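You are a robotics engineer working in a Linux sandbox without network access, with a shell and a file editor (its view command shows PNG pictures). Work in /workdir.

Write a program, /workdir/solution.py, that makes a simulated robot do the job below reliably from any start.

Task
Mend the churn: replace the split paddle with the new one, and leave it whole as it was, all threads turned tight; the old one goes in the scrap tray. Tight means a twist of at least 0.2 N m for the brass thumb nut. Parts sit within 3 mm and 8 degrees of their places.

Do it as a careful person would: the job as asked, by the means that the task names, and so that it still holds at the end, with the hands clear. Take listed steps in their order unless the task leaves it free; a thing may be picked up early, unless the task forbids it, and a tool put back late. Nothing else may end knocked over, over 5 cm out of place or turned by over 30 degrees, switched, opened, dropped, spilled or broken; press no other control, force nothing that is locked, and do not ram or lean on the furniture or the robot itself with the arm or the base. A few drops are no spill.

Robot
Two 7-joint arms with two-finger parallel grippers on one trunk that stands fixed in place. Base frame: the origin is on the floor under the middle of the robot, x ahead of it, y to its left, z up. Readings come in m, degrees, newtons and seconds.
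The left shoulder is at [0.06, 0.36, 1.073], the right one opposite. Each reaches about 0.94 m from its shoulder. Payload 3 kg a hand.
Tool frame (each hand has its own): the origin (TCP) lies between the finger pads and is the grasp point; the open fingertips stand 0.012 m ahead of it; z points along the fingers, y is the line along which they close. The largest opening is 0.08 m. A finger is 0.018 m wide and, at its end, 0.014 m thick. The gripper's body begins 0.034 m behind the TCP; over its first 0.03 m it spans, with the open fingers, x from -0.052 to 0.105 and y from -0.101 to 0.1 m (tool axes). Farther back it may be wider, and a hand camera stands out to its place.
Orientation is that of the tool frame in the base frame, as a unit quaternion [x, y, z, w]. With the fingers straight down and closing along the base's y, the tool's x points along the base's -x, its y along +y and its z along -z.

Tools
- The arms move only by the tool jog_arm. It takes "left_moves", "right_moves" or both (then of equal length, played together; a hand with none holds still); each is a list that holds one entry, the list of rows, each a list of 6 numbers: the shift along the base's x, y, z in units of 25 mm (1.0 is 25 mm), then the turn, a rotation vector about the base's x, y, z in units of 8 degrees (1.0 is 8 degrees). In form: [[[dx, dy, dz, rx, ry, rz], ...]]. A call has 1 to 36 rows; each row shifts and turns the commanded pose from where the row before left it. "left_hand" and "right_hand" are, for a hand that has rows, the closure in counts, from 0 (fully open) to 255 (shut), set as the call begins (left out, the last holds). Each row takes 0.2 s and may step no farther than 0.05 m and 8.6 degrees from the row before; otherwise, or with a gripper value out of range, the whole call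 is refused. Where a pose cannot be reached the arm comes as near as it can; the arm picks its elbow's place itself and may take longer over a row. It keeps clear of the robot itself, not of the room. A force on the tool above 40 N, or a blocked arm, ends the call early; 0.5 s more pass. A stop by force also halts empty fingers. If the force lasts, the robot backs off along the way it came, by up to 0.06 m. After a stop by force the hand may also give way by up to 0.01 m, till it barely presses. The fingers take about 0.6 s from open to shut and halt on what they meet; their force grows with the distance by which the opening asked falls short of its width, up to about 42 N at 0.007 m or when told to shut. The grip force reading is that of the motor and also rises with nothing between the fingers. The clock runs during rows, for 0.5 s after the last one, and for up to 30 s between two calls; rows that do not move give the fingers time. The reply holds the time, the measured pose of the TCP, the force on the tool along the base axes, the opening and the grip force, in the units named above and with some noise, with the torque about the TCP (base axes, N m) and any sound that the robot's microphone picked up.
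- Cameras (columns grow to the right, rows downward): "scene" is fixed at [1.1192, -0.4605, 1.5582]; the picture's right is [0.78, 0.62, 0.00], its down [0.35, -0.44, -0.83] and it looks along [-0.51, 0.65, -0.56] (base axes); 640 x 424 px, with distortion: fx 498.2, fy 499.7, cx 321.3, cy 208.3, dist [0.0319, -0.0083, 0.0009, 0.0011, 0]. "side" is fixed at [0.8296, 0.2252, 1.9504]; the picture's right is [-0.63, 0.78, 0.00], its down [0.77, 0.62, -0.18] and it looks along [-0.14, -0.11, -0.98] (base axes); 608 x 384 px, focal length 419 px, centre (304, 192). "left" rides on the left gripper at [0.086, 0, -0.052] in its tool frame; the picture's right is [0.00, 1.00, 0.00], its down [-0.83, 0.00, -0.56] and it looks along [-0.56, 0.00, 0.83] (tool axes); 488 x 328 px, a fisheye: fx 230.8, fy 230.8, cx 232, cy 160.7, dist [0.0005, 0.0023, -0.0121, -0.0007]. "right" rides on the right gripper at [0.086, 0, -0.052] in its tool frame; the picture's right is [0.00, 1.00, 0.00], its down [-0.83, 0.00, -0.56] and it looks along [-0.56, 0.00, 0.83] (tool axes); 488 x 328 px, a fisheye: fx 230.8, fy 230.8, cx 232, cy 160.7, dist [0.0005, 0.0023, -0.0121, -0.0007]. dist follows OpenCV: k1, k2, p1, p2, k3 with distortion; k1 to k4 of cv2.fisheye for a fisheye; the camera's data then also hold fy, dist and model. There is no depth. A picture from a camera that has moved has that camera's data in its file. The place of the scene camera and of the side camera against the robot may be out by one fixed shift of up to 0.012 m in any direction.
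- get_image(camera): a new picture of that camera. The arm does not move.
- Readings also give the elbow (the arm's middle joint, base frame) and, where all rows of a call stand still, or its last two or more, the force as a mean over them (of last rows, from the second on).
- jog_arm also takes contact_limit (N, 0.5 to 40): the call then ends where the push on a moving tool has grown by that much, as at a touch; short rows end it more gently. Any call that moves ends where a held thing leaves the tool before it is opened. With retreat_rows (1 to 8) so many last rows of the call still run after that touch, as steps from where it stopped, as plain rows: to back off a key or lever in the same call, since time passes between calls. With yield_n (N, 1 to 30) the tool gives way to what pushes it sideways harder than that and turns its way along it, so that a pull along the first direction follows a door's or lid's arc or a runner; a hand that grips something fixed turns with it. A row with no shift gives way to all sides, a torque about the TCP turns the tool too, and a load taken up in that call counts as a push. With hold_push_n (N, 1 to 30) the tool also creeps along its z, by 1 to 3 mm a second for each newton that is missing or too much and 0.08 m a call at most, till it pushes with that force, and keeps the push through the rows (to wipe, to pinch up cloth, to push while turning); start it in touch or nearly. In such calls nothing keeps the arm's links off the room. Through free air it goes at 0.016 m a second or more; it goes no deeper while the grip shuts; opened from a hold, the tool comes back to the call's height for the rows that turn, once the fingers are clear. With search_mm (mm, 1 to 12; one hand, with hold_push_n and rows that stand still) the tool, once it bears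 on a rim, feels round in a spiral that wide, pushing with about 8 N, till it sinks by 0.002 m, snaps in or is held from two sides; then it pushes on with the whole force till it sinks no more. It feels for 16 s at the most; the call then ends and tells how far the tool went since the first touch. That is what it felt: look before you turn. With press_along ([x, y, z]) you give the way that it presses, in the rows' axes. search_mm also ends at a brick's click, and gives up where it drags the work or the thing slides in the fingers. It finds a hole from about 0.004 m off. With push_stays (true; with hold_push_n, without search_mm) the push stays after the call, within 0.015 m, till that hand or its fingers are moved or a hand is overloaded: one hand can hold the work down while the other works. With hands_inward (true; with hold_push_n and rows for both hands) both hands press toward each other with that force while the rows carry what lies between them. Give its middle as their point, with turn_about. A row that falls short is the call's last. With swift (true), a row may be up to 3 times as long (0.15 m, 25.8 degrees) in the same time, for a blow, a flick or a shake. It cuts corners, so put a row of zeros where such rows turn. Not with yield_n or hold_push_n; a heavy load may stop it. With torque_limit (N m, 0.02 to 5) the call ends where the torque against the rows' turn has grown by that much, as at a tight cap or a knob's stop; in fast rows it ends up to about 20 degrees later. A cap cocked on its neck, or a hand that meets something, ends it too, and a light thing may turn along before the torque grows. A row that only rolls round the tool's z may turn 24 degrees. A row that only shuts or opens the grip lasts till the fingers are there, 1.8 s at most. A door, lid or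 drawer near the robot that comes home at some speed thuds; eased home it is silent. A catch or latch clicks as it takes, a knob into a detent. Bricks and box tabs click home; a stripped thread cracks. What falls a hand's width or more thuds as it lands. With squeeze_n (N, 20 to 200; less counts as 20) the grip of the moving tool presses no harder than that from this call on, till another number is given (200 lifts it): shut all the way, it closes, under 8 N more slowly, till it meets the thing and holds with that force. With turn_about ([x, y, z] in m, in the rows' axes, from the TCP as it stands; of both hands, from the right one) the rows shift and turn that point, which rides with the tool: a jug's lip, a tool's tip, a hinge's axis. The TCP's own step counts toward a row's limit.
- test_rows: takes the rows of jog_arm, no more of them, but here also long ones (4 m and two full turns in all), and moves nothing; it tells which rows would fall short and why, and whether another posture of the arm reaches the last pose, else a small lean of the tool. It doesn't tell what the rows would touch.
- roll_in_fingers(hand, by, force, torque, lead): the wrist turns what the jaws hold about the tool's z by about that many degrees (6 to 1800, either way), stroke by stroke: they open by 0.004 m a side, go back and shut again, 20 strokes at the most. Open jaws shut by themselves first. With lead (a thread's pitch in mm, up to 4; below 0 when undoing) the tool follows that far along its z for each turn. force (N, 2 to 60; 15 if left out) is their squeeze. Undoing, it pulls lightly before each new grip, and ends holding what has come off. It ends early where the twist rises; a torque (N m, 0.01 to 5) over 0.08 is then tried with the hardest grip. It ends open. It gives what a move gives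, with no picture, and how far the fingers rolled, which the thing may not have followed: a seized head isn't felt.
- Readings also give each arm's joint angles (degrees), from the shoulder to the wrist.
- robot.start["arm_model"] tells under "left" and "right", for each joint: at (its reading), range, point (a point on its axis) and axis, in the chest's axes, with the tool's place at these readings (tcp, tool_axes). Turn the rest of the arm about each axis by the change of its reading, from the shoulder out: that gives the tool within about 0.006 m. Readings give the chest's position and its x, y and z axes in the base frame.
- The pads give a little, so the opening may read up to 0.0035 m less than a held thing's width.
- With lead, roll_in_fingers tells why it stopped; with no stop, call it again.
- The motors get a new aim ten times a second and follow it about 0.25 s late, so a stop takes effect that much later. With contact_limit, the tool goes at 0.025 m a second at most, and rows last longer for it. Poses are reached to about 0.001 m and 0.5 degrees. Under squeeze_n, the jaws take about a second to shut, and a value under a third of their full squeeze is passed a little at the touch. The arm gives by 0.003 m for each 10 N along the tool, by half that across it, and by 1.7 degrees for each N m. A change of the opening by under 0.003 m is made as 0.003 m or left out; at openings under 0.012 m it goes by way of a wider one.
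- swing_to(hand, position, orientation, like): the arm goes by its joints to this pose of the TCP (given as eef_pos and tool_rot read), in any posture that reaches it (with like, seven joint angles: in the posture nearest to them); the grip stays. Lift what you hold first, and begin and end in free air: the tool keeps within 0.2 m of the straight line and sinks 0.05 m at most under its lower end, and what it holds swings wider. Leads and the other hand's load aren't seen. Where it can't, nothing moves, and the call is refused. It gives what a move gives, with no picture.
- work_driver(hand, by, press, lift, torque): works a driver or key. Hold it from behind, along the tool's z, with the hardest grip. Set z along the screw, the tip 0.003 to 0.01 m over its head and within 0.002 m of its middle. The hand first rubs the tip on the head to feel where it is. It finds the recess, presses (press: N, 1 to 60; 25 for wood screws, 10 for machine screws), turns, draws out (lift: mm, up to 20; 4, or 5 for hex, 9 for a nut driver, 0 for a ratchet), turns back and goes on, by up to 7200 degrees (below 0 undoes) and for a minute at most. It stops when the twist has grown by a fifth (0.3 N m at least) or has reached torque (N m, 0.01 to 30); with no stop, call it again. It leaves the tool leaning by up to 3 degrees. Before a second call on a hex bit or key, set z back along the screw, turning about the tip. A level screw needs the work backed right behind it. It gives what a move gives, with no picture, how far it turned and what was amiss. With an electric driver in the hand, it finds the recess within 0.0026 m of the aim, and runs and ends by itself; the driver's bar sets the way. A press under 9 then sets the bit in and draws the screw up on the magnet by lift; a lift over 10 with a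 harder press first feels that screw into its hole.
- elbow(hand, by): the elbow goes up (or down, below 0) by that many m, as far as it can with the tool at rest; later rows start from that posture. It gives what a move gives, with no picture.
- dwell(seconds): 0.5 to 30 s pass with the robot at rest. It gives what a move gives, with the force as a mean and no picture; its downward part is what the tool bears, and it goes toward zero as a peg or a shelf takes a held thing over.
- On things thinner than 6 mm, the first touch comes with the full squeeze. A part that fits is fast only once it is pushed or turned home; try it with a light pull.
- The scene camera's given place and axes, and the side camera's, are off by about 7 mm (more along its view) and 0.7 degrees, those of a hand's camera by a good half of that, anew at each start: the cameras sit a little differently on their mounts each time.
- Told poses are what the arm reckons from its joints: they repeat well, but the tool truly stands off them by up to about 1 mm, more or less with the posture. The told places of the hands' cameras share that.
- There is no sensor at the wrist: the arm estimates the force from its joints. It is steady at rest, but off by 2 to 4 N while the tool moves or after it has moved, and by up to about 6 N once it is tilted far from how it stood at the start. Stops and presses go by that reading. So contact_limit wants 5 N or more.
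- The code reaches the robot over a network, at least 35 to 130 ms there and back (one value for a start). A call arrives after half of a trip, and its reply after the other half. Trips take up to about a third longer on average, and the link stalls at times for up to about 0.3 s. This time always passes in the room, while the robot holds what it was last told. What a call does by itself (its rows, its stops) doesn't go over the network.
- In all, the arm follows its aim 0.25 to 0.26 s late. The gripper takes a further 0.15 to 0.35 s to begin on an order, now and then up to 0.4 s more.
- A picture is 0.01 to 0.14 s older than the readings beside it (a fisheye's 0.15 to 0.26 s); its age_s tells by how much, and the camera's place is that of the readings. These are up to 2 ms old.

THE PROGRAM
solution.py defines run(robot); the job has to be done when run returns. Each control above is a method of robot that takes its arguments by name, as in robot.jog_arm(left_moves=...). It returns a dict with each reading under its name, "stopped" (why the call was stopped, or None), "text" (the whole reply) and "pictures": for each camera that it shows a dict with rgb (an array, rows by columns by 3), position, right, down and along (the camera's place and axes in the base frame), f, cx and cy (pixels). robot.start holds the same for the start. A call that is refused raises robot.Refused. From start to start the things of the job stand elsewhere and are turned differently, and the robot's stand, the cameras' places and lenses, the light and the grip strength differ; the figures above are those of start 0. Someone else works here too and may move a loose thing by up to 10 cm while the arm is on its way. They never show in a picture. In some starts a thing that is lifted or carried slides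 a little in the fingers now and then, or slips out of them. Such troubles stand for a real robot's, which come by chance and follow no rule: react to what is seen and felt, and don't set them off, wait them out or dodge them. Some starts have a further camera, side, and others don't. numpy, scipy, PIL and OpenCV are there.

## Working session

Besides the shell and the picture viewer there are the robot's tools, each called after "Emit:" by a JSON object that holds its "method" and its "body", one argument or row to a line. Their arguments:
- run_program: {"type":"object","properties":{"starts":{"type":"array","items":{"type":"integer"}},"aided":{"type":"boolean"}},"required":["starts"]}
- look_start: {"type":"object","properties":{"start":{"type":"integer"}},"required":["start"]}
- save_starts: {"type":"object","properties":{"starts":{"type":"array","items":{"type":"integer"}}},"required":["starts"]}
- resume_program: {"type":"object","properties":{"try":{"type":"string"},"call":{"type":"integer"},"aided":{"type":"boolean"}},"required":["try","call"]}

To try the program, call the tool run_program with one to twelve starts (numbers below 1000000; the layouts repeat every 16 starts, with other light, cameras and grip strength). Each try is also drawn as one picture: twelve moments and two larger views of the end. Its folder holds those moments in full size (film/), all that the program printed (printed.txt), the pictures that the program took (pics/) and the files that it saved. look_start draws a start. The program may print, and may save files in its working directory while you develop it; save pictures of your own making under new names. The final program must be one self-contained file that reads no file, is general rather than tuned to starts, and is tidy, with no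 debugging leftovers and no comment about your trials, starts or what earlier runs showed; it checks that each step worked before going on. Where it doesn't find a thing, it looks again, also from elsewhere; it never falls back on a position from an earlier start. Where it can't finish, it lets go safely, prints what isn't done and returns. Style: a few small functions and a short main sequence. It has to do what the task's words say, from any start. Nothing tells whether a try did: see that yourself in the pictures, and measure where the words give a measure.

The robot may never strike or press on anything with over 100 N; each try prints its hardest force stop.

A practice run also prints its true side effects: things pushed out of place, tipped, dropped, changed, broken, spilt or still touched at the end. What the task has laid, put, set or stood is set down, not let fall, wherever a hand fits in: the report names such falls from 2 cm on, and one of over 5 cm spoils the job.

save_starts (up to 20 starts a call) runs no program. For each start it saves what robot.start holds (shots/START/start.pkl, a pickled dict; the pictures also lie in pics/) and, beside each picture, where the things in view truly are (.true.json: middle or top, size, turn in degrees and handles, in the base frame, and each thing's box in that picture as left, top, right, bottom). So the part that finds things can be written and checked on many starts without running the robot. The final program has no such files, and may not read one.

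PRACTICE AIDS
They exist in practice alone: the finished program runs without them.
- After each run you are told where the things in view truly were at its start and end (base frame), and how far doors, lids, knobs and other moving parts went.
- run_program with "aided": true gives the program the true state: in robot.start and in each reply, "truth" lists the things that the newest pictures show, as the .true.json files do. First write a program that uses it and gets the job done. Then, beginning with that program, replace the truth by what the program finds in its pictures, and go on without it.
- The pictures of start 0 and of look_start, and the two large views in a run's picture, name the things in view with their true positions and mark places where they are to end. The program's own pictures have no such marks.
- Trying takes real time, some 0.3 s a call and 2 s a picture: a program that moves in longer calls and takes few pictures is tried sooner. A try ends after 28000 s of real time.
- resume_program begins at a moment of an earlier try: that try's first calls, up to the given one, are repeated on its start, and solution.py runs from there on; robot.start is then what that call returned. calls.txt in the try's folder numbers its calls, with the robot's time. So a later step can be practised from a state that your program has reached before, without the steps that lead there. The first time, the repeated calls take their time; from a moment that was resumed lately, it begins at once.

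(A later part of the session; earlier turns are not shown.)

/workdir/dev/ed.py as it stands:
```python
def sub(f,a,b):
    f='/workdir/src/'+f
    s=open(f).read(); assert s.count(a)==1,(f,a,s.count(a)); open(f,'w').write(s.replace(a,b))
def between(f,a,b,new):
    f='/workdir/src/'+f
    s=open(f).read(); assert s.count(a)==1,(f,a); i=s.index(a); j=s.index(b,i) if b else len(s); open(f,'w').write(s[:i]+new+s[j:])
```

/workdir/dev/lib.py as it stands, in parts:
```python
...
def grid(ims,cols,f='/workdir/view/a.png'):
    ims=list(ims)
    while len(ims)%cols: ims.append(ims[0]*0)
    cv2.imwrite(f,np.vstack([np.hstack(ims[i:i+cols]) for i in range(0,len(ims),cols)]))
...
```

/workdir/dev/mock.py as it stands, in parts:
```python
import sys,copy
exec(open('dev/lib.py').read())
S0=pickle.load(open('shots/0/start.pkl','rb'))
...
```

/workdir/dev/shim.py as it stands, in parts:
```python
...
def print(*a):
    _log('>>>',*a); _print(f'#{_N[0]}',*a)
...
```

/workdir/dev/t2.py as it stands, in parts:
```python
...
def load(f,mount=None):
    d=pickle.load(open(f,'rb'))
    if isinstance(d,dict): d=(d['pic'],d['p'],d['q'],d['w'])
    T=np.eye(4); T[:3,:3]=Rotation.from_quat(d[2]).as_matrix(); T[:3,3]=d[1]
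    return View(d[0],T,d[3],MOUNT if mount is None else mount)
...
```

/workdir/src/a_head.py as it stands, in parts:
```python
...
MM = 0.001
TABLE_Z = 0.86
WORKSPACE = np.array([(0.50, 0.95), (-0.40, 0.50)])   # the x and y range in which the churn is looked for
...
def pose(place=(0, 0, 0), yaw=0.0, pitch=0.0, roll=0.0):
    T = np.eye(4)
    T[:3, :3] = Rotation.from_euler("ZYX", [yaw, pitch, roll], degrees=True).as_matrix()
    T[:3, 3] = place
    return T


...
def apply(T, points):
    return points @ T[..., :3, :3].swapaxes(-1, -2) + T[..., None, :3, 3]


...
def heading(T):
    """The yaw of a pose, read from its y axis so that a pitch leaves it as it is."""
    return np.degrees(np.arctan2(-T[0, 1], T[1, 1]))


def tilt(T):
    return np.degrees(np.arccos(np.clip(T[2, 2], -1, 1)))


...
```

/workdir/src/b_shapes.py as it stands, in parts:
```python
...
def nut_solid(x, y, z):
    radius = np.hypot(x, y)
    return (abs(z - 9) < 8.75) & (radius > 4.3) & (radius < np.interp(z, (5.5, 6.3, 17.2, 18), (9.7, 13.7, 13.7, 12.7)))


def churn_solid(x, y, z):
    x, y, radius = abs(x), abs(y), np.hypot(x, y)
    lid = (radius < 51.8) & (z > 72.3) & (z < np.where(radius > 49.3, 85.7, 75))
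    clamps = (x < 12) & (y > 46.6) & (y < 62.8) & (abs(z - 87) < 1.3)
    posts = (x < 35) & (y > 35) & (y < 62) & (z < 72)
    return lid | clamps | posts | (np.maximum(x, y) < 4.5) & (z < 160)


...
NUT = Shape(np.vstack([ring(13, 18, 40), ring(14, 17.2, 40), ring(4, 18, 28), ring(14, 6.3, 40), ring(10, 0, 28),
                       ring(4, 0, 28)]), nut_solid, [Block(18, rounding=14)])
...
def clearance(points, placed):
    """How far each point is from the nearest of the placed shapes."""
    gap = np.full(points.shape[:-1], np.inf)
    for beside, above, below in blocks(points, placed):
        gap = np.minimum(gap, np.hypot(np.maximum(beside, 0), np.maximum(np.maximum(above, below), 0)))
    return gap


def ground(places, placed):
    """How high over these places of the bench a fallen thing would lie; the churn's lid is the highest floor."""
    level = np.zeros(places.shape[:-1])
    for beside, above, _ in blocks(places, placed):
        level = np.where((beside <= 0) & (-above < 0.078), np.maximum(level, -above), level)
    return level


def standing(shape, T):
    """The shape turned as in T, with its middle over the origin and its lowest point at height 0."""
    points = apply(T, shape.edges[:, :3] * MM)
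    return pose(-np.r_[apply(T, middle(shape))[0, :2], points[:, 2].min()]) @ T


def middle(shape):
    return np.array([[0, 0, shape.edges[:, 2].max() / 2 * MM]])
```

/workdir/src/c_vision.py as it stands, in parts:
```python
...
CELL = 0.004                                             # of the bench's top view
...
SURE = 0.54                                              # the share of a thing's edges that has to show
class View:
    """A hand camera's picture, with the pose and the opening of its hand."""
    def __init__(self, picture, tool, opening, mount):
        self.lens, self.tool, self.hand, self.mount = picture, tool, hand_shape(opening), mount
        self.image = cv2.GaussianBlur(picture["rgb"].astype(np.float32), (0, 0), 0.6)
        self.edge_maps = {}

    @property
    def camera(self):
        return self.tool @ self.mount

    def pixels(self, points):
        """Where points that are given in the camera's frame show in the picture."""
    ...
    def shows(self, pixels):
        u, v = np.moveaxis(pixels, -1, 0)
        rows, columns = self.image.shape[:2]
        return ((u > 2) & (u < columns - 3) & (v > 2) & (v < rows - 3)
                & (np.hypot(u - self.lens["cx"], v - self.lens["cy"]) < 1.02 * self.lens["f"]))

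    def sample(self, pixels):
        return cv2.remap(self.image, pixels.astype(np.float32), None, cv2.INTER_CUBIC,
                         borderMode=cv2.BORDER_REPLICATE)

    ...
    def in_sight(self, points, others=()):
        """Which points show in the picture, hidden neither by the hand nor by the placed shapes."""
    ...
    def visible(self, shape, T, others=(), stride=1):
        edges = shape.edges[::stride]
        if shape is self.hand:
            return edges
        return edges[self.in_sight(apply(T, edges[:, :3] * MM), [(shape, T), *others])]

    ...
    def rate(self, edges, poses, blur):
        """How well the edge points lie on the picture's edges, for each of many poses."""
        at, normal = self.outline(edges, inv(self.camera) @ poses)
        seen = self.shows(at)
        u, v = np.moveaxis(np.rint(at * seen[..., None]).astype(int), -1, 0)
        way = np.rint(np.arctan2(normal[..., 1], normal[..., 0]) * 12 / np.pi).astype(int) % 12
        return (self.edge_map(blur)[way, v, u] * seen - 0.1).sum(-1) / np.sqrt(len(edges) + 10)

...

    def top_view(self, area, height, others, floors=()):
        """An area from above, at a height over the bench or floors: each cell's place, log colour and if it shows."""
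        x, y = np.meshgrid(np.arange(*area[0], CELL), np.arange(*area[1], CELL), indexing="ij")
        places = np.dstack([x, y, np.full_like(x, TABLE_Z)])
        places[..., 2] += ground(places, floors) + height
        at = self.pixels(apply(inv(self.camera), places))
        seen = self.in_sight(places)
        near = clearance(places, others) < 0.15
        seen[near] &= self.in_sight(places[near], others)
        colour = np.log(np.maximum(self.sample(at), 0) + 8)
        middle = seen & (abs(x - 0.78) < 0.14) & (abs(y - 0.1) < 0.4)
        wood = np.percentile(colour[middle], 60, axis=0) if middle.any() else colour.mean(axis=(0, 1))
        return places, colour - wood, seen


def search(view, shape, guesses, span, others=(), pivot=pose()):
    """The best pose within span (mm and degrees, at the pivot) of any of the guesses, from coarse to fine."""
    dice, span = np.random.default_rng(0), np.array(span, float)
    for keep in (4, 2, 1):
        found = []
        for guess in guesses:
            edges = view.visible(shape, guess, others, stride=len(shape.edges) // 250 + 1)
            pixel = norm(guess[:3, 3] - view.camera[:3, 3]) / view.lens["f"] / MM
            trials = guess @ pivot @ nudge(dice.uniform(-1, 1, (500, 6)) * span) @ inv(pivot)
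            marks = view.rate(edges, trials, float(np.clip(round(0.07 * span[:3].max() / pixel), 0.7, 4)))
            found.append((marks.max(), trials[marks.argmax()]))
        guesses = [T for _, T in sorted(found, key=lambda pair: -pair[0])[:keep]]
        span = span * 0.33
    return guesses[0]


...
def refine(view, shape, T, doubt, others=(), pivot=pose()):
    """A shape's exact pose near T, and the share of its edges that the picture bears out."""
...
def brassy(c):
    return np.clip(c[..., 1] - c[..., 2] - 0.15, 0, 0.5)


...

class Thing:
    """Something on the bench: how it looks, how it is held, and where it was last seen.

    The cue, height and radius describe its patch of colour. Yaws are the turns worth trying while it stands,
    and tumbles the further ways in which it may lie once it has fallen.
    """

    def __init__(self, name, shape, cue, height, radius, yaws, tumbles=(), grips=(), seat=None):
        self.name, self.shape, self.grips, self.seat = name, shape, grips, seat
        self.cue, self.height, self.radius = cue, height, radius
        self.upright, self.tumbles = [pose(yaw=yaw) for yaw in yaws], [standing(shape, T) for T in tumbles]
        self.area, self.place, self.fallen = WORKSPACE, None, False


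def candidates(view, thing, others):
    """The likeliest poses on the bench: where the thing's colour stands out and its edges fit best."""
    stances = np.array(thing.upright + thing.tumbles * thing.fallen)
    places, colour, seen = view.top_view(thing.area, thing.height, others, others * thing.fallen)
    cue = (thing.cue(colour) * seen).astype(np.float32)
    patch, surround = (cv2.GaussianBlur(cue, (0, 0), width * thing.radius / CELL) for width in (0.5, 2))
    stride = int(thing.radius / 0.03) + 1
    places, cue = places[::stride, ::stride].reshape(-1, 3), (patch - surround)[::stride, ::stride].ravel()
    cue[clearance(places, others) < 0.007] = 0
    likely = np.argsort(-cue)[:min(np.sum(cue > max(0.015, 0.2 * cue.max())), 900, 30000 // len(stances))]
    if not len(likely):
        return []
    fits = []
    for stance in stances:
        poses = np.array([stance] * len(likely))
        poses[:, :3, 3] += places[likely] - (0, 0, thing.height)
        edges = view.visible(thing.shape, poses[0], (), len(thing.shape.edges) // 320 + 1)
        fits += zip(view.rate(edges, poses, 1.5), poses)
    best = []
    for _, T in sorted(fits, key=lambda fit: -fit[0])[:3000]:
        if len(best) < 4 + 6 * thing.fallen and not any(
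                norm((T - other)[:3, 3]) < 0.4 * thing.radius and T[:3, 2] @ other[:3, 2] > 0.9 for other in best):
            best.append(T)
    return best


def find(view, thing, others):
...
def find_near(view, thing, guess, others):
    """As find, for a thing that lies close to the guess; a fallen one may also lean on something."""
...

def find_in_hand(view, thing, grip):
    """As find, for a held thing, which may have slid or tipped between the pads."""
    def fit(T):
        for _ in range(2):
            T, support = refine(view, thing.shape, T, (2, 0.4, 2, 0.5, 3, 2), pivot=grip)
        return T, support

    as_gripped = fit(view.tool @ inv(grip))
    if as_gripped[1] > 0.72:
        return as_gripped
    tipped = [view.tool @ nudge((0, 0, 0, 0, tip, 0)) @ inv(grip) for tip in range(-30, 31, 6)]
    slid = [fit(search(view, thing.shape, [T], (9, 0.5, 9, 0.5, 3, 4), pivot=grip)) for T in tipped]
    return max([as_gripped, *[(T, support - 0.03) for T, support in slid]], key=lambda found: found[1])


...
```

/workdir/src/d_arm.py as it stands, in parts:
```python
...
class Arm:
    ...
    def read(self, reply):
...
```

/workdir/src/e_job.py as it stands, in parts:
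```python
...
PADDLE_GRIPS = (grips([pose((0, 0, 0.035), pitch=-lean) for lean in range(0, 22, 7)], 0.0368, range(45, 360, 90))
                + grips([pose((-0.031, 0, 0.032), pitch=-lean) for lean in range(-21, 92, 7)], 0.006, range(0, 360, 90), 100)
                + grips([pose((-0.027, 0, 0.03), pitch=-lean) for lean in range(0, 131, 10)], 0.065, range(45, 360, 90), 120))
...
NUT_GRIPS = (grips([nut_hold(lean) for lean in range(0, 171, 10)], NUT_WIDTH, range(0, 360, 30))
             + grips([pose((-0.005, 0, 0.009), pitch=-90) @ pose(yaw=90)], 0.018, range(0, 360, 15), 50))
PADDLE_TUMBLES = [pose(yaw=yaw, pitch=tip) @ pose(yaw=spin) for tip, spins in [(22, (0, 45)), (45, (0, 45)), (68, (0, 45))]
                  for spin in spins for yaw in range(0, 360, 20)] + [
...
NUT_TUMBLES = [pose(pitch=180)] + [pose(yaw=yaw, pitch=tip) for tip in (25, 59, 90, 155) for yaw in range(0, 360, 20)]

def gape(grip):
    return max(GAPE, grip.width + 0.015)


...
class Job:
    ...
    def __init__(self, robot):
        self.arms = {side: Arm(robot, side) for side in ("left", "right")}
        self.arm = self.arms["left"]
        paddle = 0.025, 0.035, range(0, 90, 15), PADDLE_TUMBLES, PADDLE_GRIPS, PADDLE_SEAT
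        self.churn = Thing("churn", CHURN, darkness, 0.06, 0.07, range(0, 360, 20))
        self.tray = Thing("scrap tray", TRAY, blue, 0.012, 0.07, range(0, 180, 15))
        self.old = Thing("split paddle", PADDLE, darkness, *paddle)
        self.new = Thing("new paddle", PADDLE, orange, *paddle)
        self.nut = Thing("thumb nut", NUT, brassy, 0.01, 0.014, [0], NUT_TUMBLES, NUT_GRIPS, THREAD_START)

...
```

```bash
cd /workdir
for s in 3 10 8 9 11 4; do echo "== $s"; awk '/DROP/{n++; buf=""} {buf=buf"\n"$0} END{print buf}' runs/021_start$s/log.txt | grep -E "find|plan|DROP|get_|STOP" | cut -c1-175 | sed 's/n0 d\[.*->//; s/ F\[.*//' | head -14; done; grep -n "STOP" runs/021_start5/log.txt | cut -c1-300 | tail -3
```

```text
== 3
>>> DROP thumb nut from [  1. -90. 176.] -> (array([  -0., -151.,    8.]), 0)
#60 t103.9 L get_  [680.8,-1.7,1051.5,63.9,0.3,0.0]
      find thumb nut: ([681.6, 4.3, 863.7, -108.0, 25.0, 0.0], 'mid', [680.5, 0.7, 871.8], 'tilt 25') support 0.66 cpu 2.7
      plan left w 0.0272 open 0.054 hand [679.8, -1.3, 880.2, 72.0, -5.0, -0.0] cpu 0.2
#62 t109.2 L get_  [679.6,-1.4,929.6,72.0,-5.1,-0.2]
      find thumb nut: ([826.4, 343.4, 865.0, 114.8, 13.4, 2.0], 'mid', [825.8, 345.4, 873.7], 'tilt 14') support 0.77 cpu 1.9
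      plan left w 0.0272 open 0.054 hand [825.4, 347.0, 880.5, -65.2, -13.4, -2.0] cpu 0.2
#64 t117.9 L get_  [826.2,346.8,930.7,-65.2,-13.5,-2.1]
      find thumb nut: ([751.2, 106.1, 881.9, -98.0, 15.5, 179.1], 'mid', [751.4, 108.5, 873.2], 'tilt 164') support 0.74 cpu 2.8
== 10
>>> DROP thumb nut from [ -0.  58. 176.] -> None
#58 t109.2 L get_  [679.7,190.6,1051.6,-1.6,-0.1,-0.2]
      find thumb nut: ([674.6, 263.5, 862.7, 50.5, 16.7, -0.2], 'mid', [676.2, 265.5, 871.4], 'tilt 17') support 0.73 cpu 2.2
      plan left w 0.0272 open 0.054 hand [676.7, 266.2, 880.0, 50.6, -3.3, -0.2] cpu 0.1
#60 t115.1 L get_  [677.5,265.9,930.2,50.8,-3.3,0.1]
      find thumb nut: ([678.8, 268.1, 878.3, -106.2, 1.4, -179.6], 'mid', [678.9, 268.3, 869.3], 'tilt 179') support 0.78 cpu 2.8
      plan left w 0.0272 open 0.054 hand [678.2, 270.6, 876.9, -76.8, -29.0, 1.2] cpu 3.4
#62 t128.0 L get_  [679.1,269.4,927.3,-76.4,-28.9,1.1]
      find thumb nut: ([678.4, 268.7, 877.9, -106.2, 1.4, -179.6], 'mid', [678.5, 268.9, 868.9], 'tilt 179') support 0.92 cpu 3.2
#69 t145.7 L get_  [658.6,331.0,928.3,-119.8,50.1,0.3]
      find_in_hand thumb nut: ([657.2, 328.6, 927.2, 168.1, 58.2, 111.3], 'mid', [661.7, 336.2, 925.4], 'tilt 101') support 0.74 cpu 0.0
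#71 t149.6 L jog_ n11 d[0.0,0.0,-52.9,0.0,0.0,0.0] {'contact_limit': 8} -> [659.5,331.7,878.5,-119.5,51.0,0.9]
#74 t152.0 L get_  [659.4,331.9,928.2,-119.4,51.0,0.8]
      find thumb nut: ([653.2, 329.3, 873.3, 62.3, 90.0, 0.0], 'mid', [657.4, 337.3, 873.3], 'tilt 90') support 0.76 cpu 2.9
== 8
>>> DROP thumb nut from [-26. -85. 194.] -> (array([ -43., -141.,    8.]), 0)
#111 t193.1 L get_  [587.6,58.2,1050.8,29.5,-0.2,-0.3]
      find thumb nut: ([593.4, 61.6, 864.1, -153.9, 25.0, 0.0], 'mid', [589.9, 60.0, 872.3], 'tilt 25') support 0.64 cpu 2.2
      plan left w 0.0272 open 0.054 hand [588.1, 59.1, 880.7, -153.9, 5.0, 0.0] cpu 0.2
#113 t202.6 L get_  [587.6,58.1,929.8,-153.7,5.3,-0.1]
      find thumb nut: ([588.2, 59.4, 859.8, -152.7, 2.8, -0.8], 'mid', [587.9, 59.1, 868.8], 'tilt 3') support 0.61 cpu 2.7
      plan left w 0.0272 open 0.054 hand [588.1, 59.6, 876.6, 57.2, 7.2, -0.7] cpu 0.2
#116 t215.0 L get_  [588.0,57.7,926.5,57.2,7.5,-0.8]
      find thumb nut: ([588.6, 60.4, 859.4, -152.7, 2.8, -0.8], 'mid', [588.2, 60.0, 868.4], 'tilt 3') support 0.80 cpu 2.1
#123 t226.8 L get_  [588.5,56.8,925.8,59.8,10.0,-0.2]
      find_in_hand thumb nut: ([587.2, 54.6, 912.7, -150.0, -1.9, 1.1], 'mid', [587.4, 54.9, 921.7], 'tilt 2') support 0.88 cpu 0.0
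#125 t228.2 L get_  [589.1,56.7,924.0,59.9,-2.2,-0.1]
      find_in_hand thumb nut: ([589.1, 56.9, 910.7, -149.9, 8.5, -5.1], 'mid', [588.3, 55.5, 919.6], 'tilt 10') support 0.89 cpu 0.0
#128 t232.7 L jog_ n11 d[0.0,0.0,-52.9,-0.0,0.0,-0.0] {'contact_limit': 8} -> [588.8,59.0,876.5,59.3,-2.0,-0.1]
== 9
>>> DROP thumb nut from [ -4. -30. 176.] -> (array([-11., -94.,   9.]), 0)
#60 t105.2 L get_  [669.7,-40.2,1052.0,67.7,0.4,-0.3]
      find thumb nut: ([670.4, -41.4, 869.2, -110.1, 23.0, -0.1], 'mid', [669.3, -44.7, 877.5], 'tilt 23') support 0.72 cpu 2.8
      plan left w 0.0272 open 0.054 hand [668.0, -48.3, 884.3, 69.9, -33.0, 0.2] cpu 0.3
#62 t111.3 L get_  [667.6,-47.9,934.7,70.1,-33.2,-0.2]
      find thumb nut: ([668.4, -45.5, 860.6, 0.0, 0.0, 0.0], 'mid', [668.4, -45.5, 869.6], 'tilt 0') support 0.83 cpu 2.4
      plan right w 0.0272 open 0.054 hand [668.4, -48.0, 878.0, 90.0, -30.0, 0.0] cpu 1.6
#65 t126.5 R get_  [667.5,-47.5,928.7,90.0,-30.0,0.0]
      find thumb nut: ([899.0, 406.8, 862.0, 0.0, 8.1, 0.0], 'mid', [900.3, 406.8, 870.9], 'tilt 8') support 0.71 cpu 2.7
      plan left w 0.0272 open 0.054 hand [899.8, 406.8, 879.5, 0.0, -11.9, 0.0] cpu 0.2
#68 t139.2 L get_  [900.3,406.5,930.4,0.3,-12.2,-0.0]
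      find thumb nut: ([907.5, 398.2, 862.3, 0.0, 8.1, 0.0], 'mid', [908.8, 398.2, 871.2], 'tilt 8') support 0.03 cpu 0.7
      find thumb nut: None support 0.00 cpu 0.4
#70 t145.0 L get_  [519.8,151.0,1221.0,0.1,-0.2,-0.1]
== 11
>>> DROP thumb nut from [ -4. -32. 177.] -> (array([-53., -89.,  13.]), 90)
#62 t108.6 L get_  [667.5,3.6,1052.5,67.8,0.2,-0.0]
      find thumb nut: ([794.3, 183.7, 867.7, 85.3, 38.0, 1.2], 'mid', [795.0, 189.2, 874.8], 'tilt 38') support 0.71 cpu 2.4
      plan left w 0.0272 open 0.054 hand [795.5, 193.0, 882.6, 84.8, 18.0, 1.0] cpu 0.2
#64 t114.6 L get_  [795.5,192.9,932.9,84.8,18.0,1.0]
      find thumb nut: ([566.2, 268.6, 874.7, 53.8, 90.0, 0.0], 'mid', [571.6, 275.9, 874.7], 'tilt 90') support 0.76 cpu 2.0
      plan left w 0.0272 open 0.054 hand [576.5, 282.6, 877.9, 53.8, 50.0, 0.0] cpu 3.0
#66 t124.0 L get_  [576.3,282.5,927.6,53.3,49.9,-0.6]
      find thumb nut: ([616.6, 9.5, 873.4, 11.2, 90.0, 0.0], 'mid', [625.4, 11.2, 873.4], 'tilt 90') support 0.69 cpu 2.2
      plan left w 0.0272 open 0.054 hand [618.1, 9.8, 878.1, 11.2, -20.0, -0.0] cpu 1.5
#68 t133.0 L get_  [618.3,9.3,927.6,11.1,-20.3,0.1]
      find thumb nut: ([803.2, -74.4, 879.7, 67.0, 89.5, 173.7], 'mid', [800.6, -83.0, 879.6], 'tilt 91') support 0.73 cpu 2.5
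== 4
>>> DROP thumb nut from [ -2. -33. 177.] -> None
#62 t110.1 L get_  [674.9,-48.8,1052.0,66.1,0.2,0.1]
      find thumb nut: ([790.4, 130.5, 868.6, 90.0, 39.1, 1.3], 'mid', [790.6, 136.2, 875.6], 'tilt 39') support 0.82 cpu 2.9
      plan left w 0.0272 open 0.054 hand [790.8, 140.3, 883.3, -90.5, -19.1, -1.1] cpu 0.2
#64 t119.8 L get_  [791.8,140.7,933.3,-90.6,-19.2,-1.1]
      find thumb nut: ([760.9, 44.3, 883.9, -89.6, 24.6, -180.0], 'mid', [760.9, 48.1, 875.7], 'tilt 155') support 0.58 cpu 3.5
60:#45 t80.2 L jog_ n5 d[0.0,0.0,20.0,-0.0,-0.0,0.0] {'contact_limit': 8} -> [680.0,50.6,1030.5,75.6,0.1,0.2] F[0.3,-1.6,0.3] T[0.36,0.01,0.05] w0.027 g43.7 q7 100.6 STOP stopped in row 3 (left hand): the force on the tool changed by as much as was asked; the commanded pose now li
66:#51 t90.6 L jog_ n5 d[0.0,0.0,20.0,0.0,0.0,0.0] {'contact_limit': 8} -> [679.8,49.5,1032.1,75.4,0.1,0.1] F[0.3,-1.8,-2.2] T[0.37,0.06,0.04] w0.0274 g44.0 q7 100.5 STOP stopped in row 3 (left hand): the force on the tool changed by as much as was asked; the commanded pose now li
104:#74 t143.8 L jog_ n11 d[0.0,0.0,-53.0,0.0,0.0,0.0] {'contact_limit': 8} -> [657.1,209.0,878.0,-60.0,1.7,0.7] F[-1.2,-2.0,1.8] T[0.29,-0.17,0.02] w0.027 g44.1 q7 -42.6 STOP stopped in row 11 (left hand): the force on the tool passed its limit at 40 N (the readings are from after the
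```

```bash
cd /workdir && cat > dev/n1.py <<'E'
import sys
exec(open('dev/lib.py').read())
# collect nut sightings with truth
D=[]
for r in sorted(glob.glob('runs/01[569]_start*')+glob.glob('runs/02[1-9]_start*')):
    try: L=pickle.load(open(r+'/log.pkl','rb'))
    except Exception: continue
    mount={}
    for e in L:
        for f in e.get('finds',[]):
            if isinstance(f,dict): mount[e['side']]=f['mount']
            else: mount[e['side']]=f[3]
        t=[t for t in e['truth'] or [] if 'nut' in t['name']]
        if e['n'] and e['side'] in mount:
            D.append(dict(run=r,n=e['n'],pic=e['pic'],tool=e['tool'],w=e['w'],mount=mount[e['side']],t=t[0] if t else None,finds=[f for f in e.get('finds',[]) if isinstance(f,dict)],truth=e['truth']))
pickle.dump(D,open('/tmp/nuts.pkl','wb')); print(len(D))
E
python3 dev/n1.py; cat > dev/n2.py <<'E'
import sys
exec(open('dev/lib.py').read())
D=pickle.load(open('/tmp/nuts.pkl','rb')); ims=[]
for d in D:
    t=d['t']
    if not d['run'].startswith('runs/021') and not (t and t['tilt']>10): continue
    if not t or not .86<t['centre'][2]<.9 : continue
    v=View(d['pic'],d['tool'],d['w'],d['mount']); c=np.array(t['centre']); dist=norm(c-v.camera[:3,3])
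    if dist>.2 and t['tilt']<10: continue
    u=v.pixels(apply(inv(v.camera),c[None]))[0]; h=int(max(231*.024/dist,10))
    im=cv2.getRectSubPix(d['pic']['rgb'][:,:,::-1].copy(),(2*h,2*h),tuple(u.tolist())); im=cv2.resize(im,(160,160),interpolation=cv2.INTER_CUBIC)
    cv2.putText(im,f"{d['run'][14:]}#{d['n']} t{t['tilt']} {dist*100:.0f}",(2,12),0,.42,(255,0,0),1); ims.append(im)
print(len(ims)); ims=ims[-48:]; grid(ims,8)
E
python3 dev/n2.py
```

```text
643
49
```

View /workdir/view/a.png

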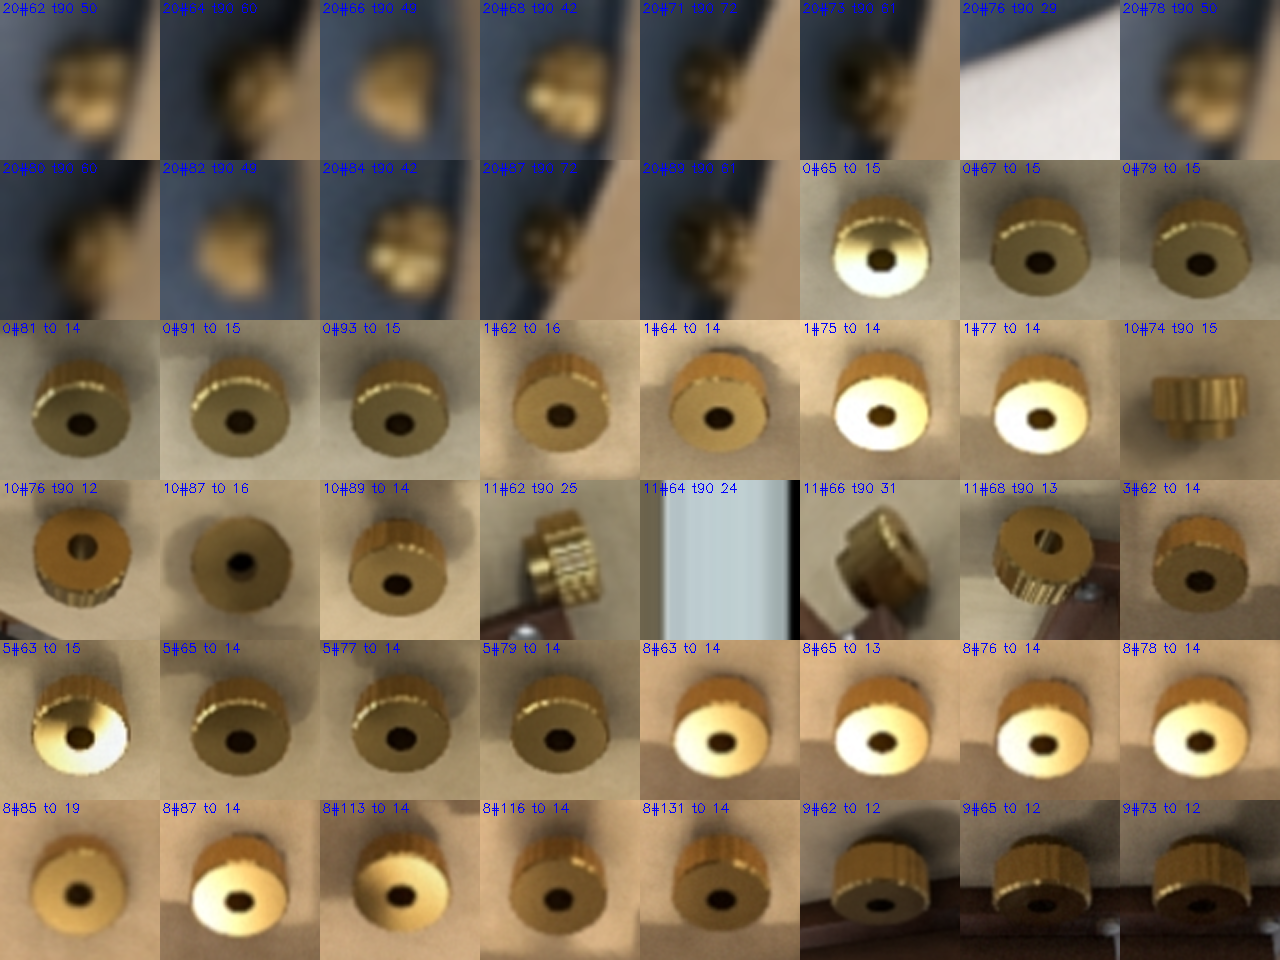

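```bash
cd /workdir && python3 - <<'E'
exec(open('/workdir/dev/ed.py').read())
sub('b_shapes.py','''    x, y, radius = abs(x), abs(y), np.hypot(x, y)
    lid =''','''    handle = (x > 66) & (x < 106) & (np.hypot(y - 56, z - 45) < 7)
    x, y, radius = abs(x), abs(y), np.hypot(x, y)
    lid =''')
sub('b_shapes.py','return lid | clamps | posts |','return handle | lid | clamps | posts |')
sub('c_vision.py','''        wood = np.percentile(colour[middle], 60, axis=0) if middle.any() else colour.mean(axis=(0, 1))
        return places, colour - wood, seen''','''        self.wood = np.percentile(colour[middle], 60, axis=0) if middle.any() else colour.mean(axis=(0, 1))
        return places, colour - self.wood, seen''')
E
cat > dev/n3.py <<'E'
import sys
exec(open('dev/lib.py').read())
D=pickle.load(open('/tmp/nuts.pkl','rb')); out=[]
th=Thing("thumb nut", NUT, brassy, 0.01, 0.014, [0], NUT_TUMBLES); th.fallen=True
G=np.stack(np.meshgrid(*[np.arange(-12,13,4.)]*2,np.arange(1,18,4.)),-1).reshape(-1,3); G=G[nut_solid(*G.T)]*MM
k=0
for d in D:
    fs=[f for f in d['finds'] if f['f']=='find' and f['thing']=='thumb nut' and f['fallen']]
    if not fs: continue
    k+=1
    if k%2!=int(sys.argv[1]): continue
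    f=fs[0]; v=View(d['pic'],d['tool'],d['w'],f['mount']); th.area=f['area']; others=[(globals()[n],T) for n,T in f['others'] if n!='NUT']
    t=d['t']; c=np.array(t['centre']) if t else np.zeros(3)
    for T0 in candidates(v,th,others):
        T,s=find_near(v,th,T0,others); m=apply(T,middle(NUT))[0]
        col=np.log(np.maximum(v.sample(v.pixels(apply(inv(v.camera)@T,G))[None])[0],0)+8)-v.wood
        ring_=v.pixels(apply(inv(v.camera),m[None]))+np.c_[np.cos(np.arange(24)/24*6.283),np.sin(np.arange(24)/24*6.283)]*231*.021/norm(m-v.camera[:3,3])
        co=np.log(np.maximum(v.sample(ring_[None])[0],0)+8)-v.wood
        out.append((d['run'][14:],d['n'],norm(m-c),t and t['tilt'],tilt(T),s,v.rate(v.visible(NUT,T,others),T,0),brassy(col).mean(),brassy(co).mean(),np.median(col[:,0]-col[:,1]),norm(m-v.camera[:3,3]),*(m*1e3).round()))
pickle.dump(out,open(f'/tmp/o{sys.argv[1]}.pkl','wb'))
E
(python3 dev/n3.py 0 & python3 dev/n3.py 1; wait) 2>&1 | tail -3; python3 - <<'E'
import pickle,numpy as np
o=pickle.load(open('/tmp/o0.pkl','rb'))+pickle.load(open('/tmp/o1.pkl','rb'))
tr=[x for x in o if x[2]<.009]; fa=[x for x in o if x[2]>.025]
print(len(tr),len(fa))
for name,S in(('true',tr),('false',fa)):
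    print(name,'inside',np.percentile([x[7] for x in S],[0,5,25,50,75,95,100]).round(2),'in-out',np.percentile([x[7]-x[8] for x in S],[0,5,25,50,75,95,100]).round(2))
for x in sorted([x for x in fa if x[5]>.45],key=lambda x:x[8]-x[7])[:25]: print(x[:2],np.round(x[4:],2).tolist())
print()
for x in sorted(tr,key=lambda x:x[7]-x[8])[:10]: print(x[:2],x[3],np.round(x[4:],2).tolist())
E
```

```text
183 461
true inside [0.1  0.13 0.15 0.18 0.21 0.23 0.33] in-out [0.05 0.13 0.15 0.18 0.21 0.23 0.33]
false inside [0.   0.01 0.03 0.06 0.1  0.23 0.35] in-out [-0.09 -0.02  0.01  0.03  0.07  0.18  0.33]
('8', 65) [25.0, 0.81, 4.41, 0.35, 0.02, 0.28, 0.66, 684.0, 649.0, 874.0]
('8', 65) [23.02, 0.8, 4.66, 0.33, 0.03, 0.27, 0.66, 685.0, 648.0, 875.0]
('10', 60) [0.0, 0.49, 3.62, 0.28, 0.0, 0.12, 0.14, 677.0, 266.0, 868.0]
('8', 65) [25.0, 0.86, 4.5, 0.31, 0.04, 0.26, 0.67, 689.0, 659.0, 873.0]
('10', 60) [180.0, 0.93, 6.05, 0.27, 0.0, 0.11, 0.14, 679.0, 268.0, 869.0]
('10', 60) [178.94, 0.83, 6.34, 0.27, 0.0, 0.12, 0.14, 679.0, 269.0, 869.0]
('8', 65) [25.0, 0.86, 4.27, 0.31, 0.04, 0.26, 0.67, 688.0, 654.0, 874.0]
('10', 60) [178.57, 0.78, 6.35, 0.27, 0.0, 0.11, 0.14, 679.0, 268.0, 869.0]
('10', 60) [90.0, 0.51, 3.74, 0.25, 0.0, 0.11, 0.14, 677.0, 265.0, 873.0]
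('8', 65) [161.62, 0.9, 5.59, 0.28, 0.03, 0.25, 0.67, 688.0, 659.0, 873.0]
('8', 65) [162.81, 0.94, 5.32, 0.26, 0.03, 0.23, 0.67, 687.0, 653.0, 874.0]
('10', 58) [25.0, 0.62, 4.54, 0.19, 0.0, 0.08, 0.26, 676.0, 267.0, 872.0]
('10', 58) [0.0, 0.61, 4.09, 0.19, 0.0, 0.08, 0.26, 678.0, 267.0, 868.0]
('10', 58) [180.0, 0.88, 5.89, 0.19, 0.0, 0.08, 0.26, 679.0, 269.0, 869.0]
('10', 58) [28.38, 0.6, 4.37, 0.19, 0.0, 0.09, 0.26, 679.0, 267.0, 867.0]
('10', 58) [16.75, 0.73, 5.95, 0.18, 0.0, 0.08, 0.26, 676.0, 266.0, 871.0]
('10', 58) [25.0, 0.64, 5.52, 0.18, 0.0, 0.08, 0.25, 675.0, 266.0, 873.0]
('10', 58) [25.0, 0.49, 4.04, 0.18, 0.0, 0.09, 0.25, 673.0, 268.0, 873.0]
('10', 58) [177.17, 0.75, 5.8, 0.18, 0.0, 0.08, 0.25, 677.0, 267.0, 875.0]
('10', 58) [59.0, 0.59, 3.98, 0.17, 0.0, 0.08, 0.26, 678.0, 267.0, 873.0]
('0', 126) [155.0, 0.74, 5.4, 0.2, 0.04, 0.32, 0.4, 786.0, -79.0, 875.0]
('8', 65) [155.0, 0.9, 4.74, 0.22, 0.06, 0.19, 0.67, 690.0, 651.0, 875.0]
('8', 65) [155.0, 0.94, 4.76, 0.22, 0.06, 0.19, 0.67, 691.0, 656.0, 875.0]
('8', 65) [155.0, 0.96, 4.83, 0.22, 0.07, 0.19, 0.68, 693.0, 663.0, 873.0]
('0', 126) [155.0, 0.71, 5.44, 0.2, 0.05, 0.32, 0.4, 786.0, -80.0, 874.0]

('8', 113) 0 [59.0, 0.4, 4.57, 0.1, 0.05, 0.02, 0.14, 580.0, 55.0, 873.0]
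('8', 113) 0 [59.0, 0.38, 4.55, 0.11, 0.05, 0.03, 0.14, 580.0, 57.0, 873.0]
('8', 85) 0 [59.0, 0.56, 4.18, 0.12, 0.03, 0.05, 0.19, 597.0, 60.0, 873.0]
('8', 85) 0 [59.0, 0.6, 4.24, 0.12, 0.02, 0.05, 0.19, 596.0, 61.0, 873.0]
('8', 85) 0 [59.0, 0.6, 4.31, 0.12, 0.02, 0.05, 0.19, 595.0, 61.0, 874.0]
('9', 70) 0 [59.0, 0.58, 4.52, 0.12, 0.0, 0.09, 0.5, 667.0, -51.0, 873.0]
('9', 70) 0 [43.58, 0.68, 5.31, 0.13, 0.0, 0.1, 0.5, 667.0, -44.0, 876.0]
('9', 78) 0 [59.0, 0.68, 5.36, 0.13, 0.0, 0.1, 0.5, 671.0, -46.0, 874.0]
('0', 65) 0 [161.86, 0.48, 4.38, 0.13, 0.0, 0.04, 0.15, 711.0, 212.0, 875.0]
('9', 70) 0 [47.39, 0.71, 5.48, 0.13, 0.0, 0.1, 0.51, 672.0, -49.0, 868.0]
```

```bash
cd /workdir && sed -n '92,112p' runs/021_start5/log.txt | grep -v "truth" | cut -c1-420
```

```text
      find thumb nut: ([655.2, 210.9, 861.6, -112.9, 1.5, -0.8], 'mid', [655.2, 210.7, 870.6], 'tilt 2') support 0.88 cpu 2.8
#66 t131.4 L jog_ n1 d[-0.7,-0.4,-0.4,-0.0,0.0,-0.0] {} -> [655.5,209.2,928.1,-52.8,1.5,0.8] F[0.4,-2.6,1.5] T[0.31,0.04,0.02] w0.054 g0.1 q7 -36.5 
#67 t132.2 L jog_ n1 d[-0.2,0.9,-0.3,-0.0,-0.1,-0.0] {} -> [655.2,210.7,927.1,-52.8,1.5,0.8] F[-1.3,-2.2,0.8] T[0.29,-0.14,0.01] w0.054 g0.0 q7 -36.6 
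#68 t134.7 L jog_ n10 d[0.0,0.0,-49.5,0.0,0.0,0.0] {'contact_limit': 8} -> [655.5,210.7,878.0,-52.8,1.5,0.8] F[-1.2,-0.9,2.1] T[0.21,-0.2,0.16] w0.054 g0.0 q7 -36.2 
#69 t136.4 L jog_ n1 d[0.0,0.0,0.0,0.0,0.0,0.0] {'left_hand': 255} -> [655.5,210.6,878.0,-52.8,1.2,0.9] F[0.8,-1.3,-0.6] T[0.27,0.0,0.15] w0.027 g43.9 q7 -36.3 
#70 t139.2 L jog_ n11 d[0.0,0.0,50.0,0.0,0.0,0.0] {'contact_limit': 15} -> [655.5,210.4,928.1,-52.8,1.2,0.9] F[1.3,-2.0,-3.5] T[0.25,0.18,-0.06] w0.027 g43.8 q7 -36.6 
#71 t140.1 L jog_ n2 d[1.6,-1.1,-1.9,-1.6,0.0,-7.1] {} -> [656.9,209.4,925.9,-60.1,0.0,0.0] F[0.6,-1.6,-1.1] T[0.2,0.15,-0.08] w0.027 g43.7 q7 -44.9 
#72 t140.1 L get_ n0 d[0.0,0.0,0.0,0.0,0.0,0.0] {'camera': 'left'} -> [656.9,209.4,925.9,-60.1,0.0,0.0] F[0.6,-1.6,-1.1] T[0.2,0.15,-0.08] w0.027 g43.7 q7 -44.9 
      find_in_hand thumb nut: ([657.0, 209.5, 909.2, -120.2, -1.1, 1.2], 'mid', [656.9, 209.7, 918.2], 'tilt 2') support 0.88 cpu 0.0
#73 t141.0 L jog_ n1 d[0.0,-0.5,0.7,1.6,0.4,0.0] {} -> [656.6,209.3,926.7,-60.0,1.7,0.6] F[-1.4,-0.7,-0.9] T[0.12,-0.05,-0.07] w0.027 g44.4 q7 -43.1 
#74 t143.8 L jog_ n11 d[0.0,0.0,-53.0,0.0,0.0,0.0] {'contact_limit': 8} -> [657.1,209.0,878.0,-60.0,1.7,0.7] F[-1.2,-2.0,1.8] T[0.29,-0.17,0.02] w0.027 g44.1 q7 -42.6 STOP stopped in row 11 (left hand): the force on the tool passed its limit at 40 N (the readings are from after the
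      | stops so far: 1, the hardest at 40 N
#75 t145.0 L jog_ n1 d[0.0,0.0,0.0,0.0,0.0,0.0] {'left_hand': 83} -> [657.1,209.0,878.0,-60.0,1.7,0.6] F[-0.9,-2.2,1.6] T[0.28,-0.17,0.02] w0.054 g0.1 q7 -42.6 
      | stops so far: 1, the hardest at 40 N
#76 t146.2 L jog_ n3 d[0.0,0.0,50.0,0.0,0.0,0.0] {} -> [656.7,208.8,927.9,-60.1,1.7,0.6] F[1.0,-1.7,-1.5] T[0.22,0.1,-0.04] w0.054 g0.0 q7 -43.0 
      | stops so far: 1, the hardest at 40 N
#77 t146.2 L get_ n0 d[0.0,0.0,0.0,0.0,0.0,0.0] {'camera': 'left'} -> [656.7,208.8,927.9,-60.1,1.7,0.6] F[1.0,-1.7,-1.5] T[0.22,0.1,-0.04] w0.054 g0.0 q7 -43.0 
      find thumb nut: ([657.5, 208.9, 859.5, -120.0, 0.0, 0.0], 'mid', [657.5, 208.9, 868.5], 'tilt 0') support 0.91 cpu 0.1
```

```bash
cd /workdir && python3 - <<'E'
exec(open('/workdir/dev/ed.py').read())
f='c_vision.py'
sub(f,'''        self.edge_maps = {}
''','''        self.edge_maps, self.wood = {}, 0
''')
between(f,'    def top_view(self','def search(','''    def colour(self, points):
        """The log colour at rows of points, counted from the wood's colour in the last top view."""
        return np.log(np.maximum(self.sample(self.pixels(apply(inv(self.camera), points))), 0) + 8) - self.wood

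    def top_view(self, area, height, others, floors=()):
        """An area from above, at a height over the bench or floors: each cell's place, colour and whether it shows."""
        x, y = np.meshgrid(np.arange(*area[0], CELL), np.arange(*area[1], CELL), indexing="ij")
        places = np.dstack([x, y, np.full_like(x, TABLE_Z)])
        places[..., 2] += ground(places, floors) + height
        seen = self.in_sight(places)
        near = clearance(places, others) < 0.15
        seen[near] &= self.in_sight(places[near], others)
        central = seen & (abs(x - 0.78) < 0.14) & (abs(y - 0.1) < 0.4)
        if central.any():
            self.wood = self.wood + np.percentile(self.colour(places)[central], 60, axis=0)
        return places, self.colour(places), seen


''')
sub(f,'''np.clip(c[..., 1] - c[..., 2] - 0.15, 0, 0.5)''','''np.clip(c[..., 1] - c[..., 2] - np.maximum(c[..., 0] - c[..., 1], 0.15), 0, 0.5)''')
between(f,'class Thing:','def find_in_hand','''class Thing:
    """Something on the bench: how it looks, how it is held, and where it was last seen.

    The cue, height and radius describe its patch of colour. Yaws are the turns worth trying while it stands;
    once it has fallen it may also lie in one of the rests, or lean on something in one of the leans.
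    """

    def __init__(self, name, shape, cue, height, radius, yaws, rests=(), leans=(), grips=(), seat=None):
        self.name, self.shape, self.grips, self.seat = name, shape, grips, seat
        self.cue, self.height, self.radius = cue, height, radius
        self.stands = [pose(yaw=yaw) for yaw in yaws]
        self.rests, self.leans = ([standing(shape, T) for T in poses] for poses in (rests, leans))
        self.area, self.place, self.fallen = WORKSPACE, None, False


def candidates(view, thing, others):
    """The likeliest poses on the bench: where the thing's colour stands out and its edges fit best."""
    places, colour, seen = view.top_view(thing.area, thing.height, others, others * thing.fallen)
    cue = (thing.cue(colour) * seen).astype(np.float32)
    patch, surround = (cv2.GaussianBlur(cue, (0, 0), width * thing.radius / CELL) for width in (0.5, 2))
    stride = int(thing.radius / 0.03) + 1
    places, cue = places[::stride, ::stride].reshape(-1, 3), (patch - surround)[::stride, ::stride].ravel()
    cue[clearance(places, others) < 0.007] = 0
    places = places[np.argsort(-cue)[:min(np.sum(cue > max(0.015, 0.2 * cue.max())), 250 if thing.fallen else 900)]]
    cramped = places[clearance(places, others) < 1.3 * thing.radius]
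    fits = []
    for stances, spots in [(thing.stands, places), (thing.rests * thing.fallen, places), (thing.leans * thing.fallen, cramped)]:
        for stance in stances if len(spots) else ():
            poses = np.array([stance] * len(spots))
            poses[:, :3, 3] += spots - (0, 0, thing.height)
            edges = view.visible(thing.shape, poses[0], (), len(thing.shape.edges) // 320 + 1)
            fits += zip(view.rate(edges, poses, 1.5), poses)
    best = []
    for _, T in sorted(fits, key=lambda fit: -fit[0])[:3000]:
        if len(best) < 4 + 6 * thing.fallen and not any(
                norm((T - other)[:3, 3]) < 0.4 * thing.radius and T[:3, 2] @ other[:3, 2] > 0.9 for other in best):
            best.append(T)
    return best


def find(view, thing, others):
    """The pose of a thing, where it was or anywhere else on the bench, and how well the picture bears it out."""
    known = find_near(view, thing, thing.place, others) if thing.place is not None else (None, 0)
    if known[1] > SURE + 0.1 and not thing.fallen:
        return known
    best, top_mark = (None, 0), 0
    for fit in [known] + [find_near(view, thing, T, others) for T in candidates(view, thing, others)]:
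        if fit[1] >= SURE:
            edges = view.visible(thing.shape, fit[0], others)
            inner = apply(fit[0], 0.75 * edges[:, :3] * MM + 0.25 * middle(thing.shape))
            mark = view.rate(edges, fit[0], 0) * (1.05 if fit is known else 1)
            if mark > top_mark and thing.cue(view.colour(inner[None])).mean() > 0.07:
                best, top_mark = fit, mark
    return best


def find_near(view, thing, guess, others):
    """As find, for a thing that lies close to the guess; a fallen one may lean on what it touches."""
    def fit(T, span, doubt):
        pivot = inv(T) @ pose(apply(T, middle(thing.shape))[0], heading(T))
        free = np.array([1, 1, 1, thing.shape is not NUT, 1, thing.shape is not NUT or abs(T[2, 2]) < 0.98])
        rough = search(view, thing.shape, [T] * 2, span * free, others, pivot)
        return refine(view, thing.shape, rough, doubt * free, others, pivot)

    resting = fit(guess, (12, 12, 1, 0, 0, 10), (3, 3, 1, 0, 0, 5))
    if not thing.fallen or clearance(apply(resting[0], thing.shape.edges[:, :3] * MM), others).min() > 0.004:
        return resting
    leaning, support = fit(resting[0], (5, 5, 6, 13, 13, 8), (3, 3, 3, 5, 5, 5))
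    return max(resting, (leaning, support - 0.06), key=lambda found: found[1])


''')
f='e_job.py'
between(f,'PADDLE_TUMBLES =','def gape(','''# How the parts may lie after a fall: by themselves (rests), or propped up (leans).
PADDLE_RESTS = [pose(yaw=yaw, pitch=90) @ pose(yaw=45) for yaw in range(90, 270, 15)]
PADDLE_LEANS = [pose(yaw=yaw, pitch=tip) @ pose(yaw=spin) for yaw, tip, spin in product(range(0, 360, 20), (22, 45, 68), (0, 45))]
NUT_RESTS = [pose(pitch=180)] + [pose(yaw=yaw, pitch=tip) for yaw, tip in product(range(0, 360, 20), (59, 90))]
NUT_LEANS = [pose(yaw=yaw, pitch=tip) for yaw, tip in product(range(0, 360, 20), (25, 155))]


''')
sub(f,'PADDLE_TUMBLES, PADDLE_GRIPS','PADDLE_RESTS, PADDLE_LEANS, PADDLE_GRIPS')
sub(f,'NUT_TUMBLES, NUT_GRIPS','NUT_RESTS, NUT_LEANS, NUT_GRIPS')
E
cat > dev/n4.py <<'E'
import sys
exec(open('dev/lib.py').read())
D=pickle.load(open('/tmp/nuts.pkl','rb')); out=[]
th=Thing("thumb nut", NUT, brassy, 0.01, 0.014, [0], NUT_RESTS,NUT_LEANS); th.fallen=True
k=0
for d in D:
    fs=[f for f in d['finds'] if f['f']=='find' and f['thing']=='thumb nut']
    if not fs or not d['run'].startswith(tuple('runs/'+a for a in sys.argv[2].split(','))): continue
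    k+=1
    if k%2!=int(sys.argv[1]): continue
    f=fs[0]; v=View(d['pic'],d['tool'],d['w'],f['mount']); th.area=f['area']; others=[(globals()[n],T) for n,T in f['others'] if n!='NUT']
    t=d['t']; c=np.array(t['centre']) if t else np.zeros(3)
    if c[2]>.99: continue
    vis=v.in_sight(c+np.array([[0,0,.008],[.01,0,0],[-.01,0,0],[0,.01,0],[0,-.01,0]]),others).mean() if c[2]>.8 else 0
    T,s=find(v,th,others); dist=norm(c-v.camera[:3,3])
    if T is None: r='miss' if vis>.5 else 'none'; e=''
    else:
        m=apply(T,middle(NUT))[0]; r='FALSE' if norm(m-c)>.015 else 'ok' if abs(tilt(T)-t['tilt'])<8 else 'tilt'; e=f'{(m*1e3).round()} tilt {tilt(T):.0f} s {s:.2f} err {norm(m-c)*1e3:.1f}'
    print(r,d['run'][5:],d['n'],'true',t and t['tilt'],'d %.2f vis %.1f'%(dist,vis),e)
E
(python3 dev/n4.py 0 021 > /tmp/a0 & python3 dev/n4.py 1 021 > /tmp/a1; wait); cat /tmp/a0 /tmp/a1 | cut -d' ' -f1 | sort | uniq -c; cat /tmp/a0 /tmp/a1 | grep -vE "^(ok|none)" | sort
```

```text
      8 FALSE
     28 none
     42 ok
      1 tilt
FALSE 021_start10 58 true None d 1.26 vis 0.0 [679. 269. 869.] tilt 180 s 0.88 err 1135.1
FALSE 021_start10 60 true None d 1.17 vis 0.0 [679. 268. 869.] tilt 180 s 0.93 err 1135.0
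FALSE 021_start10 62 true None d 1.19 vis 0.0 [ 926. -130.  869.] tilt 0 s 0.62 err 1276.4
FALSE 021_start3 64 true 0 d 0.46 vis 0.0 [750. 107. 873.] tilt 25 s 0.61 err 128.4
FALSE 021_start4 64 true None d 1.26 vis 0.0 [ 805. -163.  881.] tilt 91 s 0.77 err 1205.0
FALSE 021_start5 89 true 90 d 5.27 vis 0.0 [ 627. -415.  873.] tilt 59 s 0.70 err 5553.1
FALSE 021_start6 60 true 180 d 0.98 vis 0.0 [678. 606. 875.] tilt 90 s 0.55 err 1091.1
FALSE 021_start7 65 true 90 d 3.25 vis 0.0 [987. 196. 874.] tilt 90 s 0.82 err 3022.8
tilt 021_start9 60 true 0 d 0.25 vis 1.0 [670. -43. 873.] tilt 25 s 0.62 err 3.9
```

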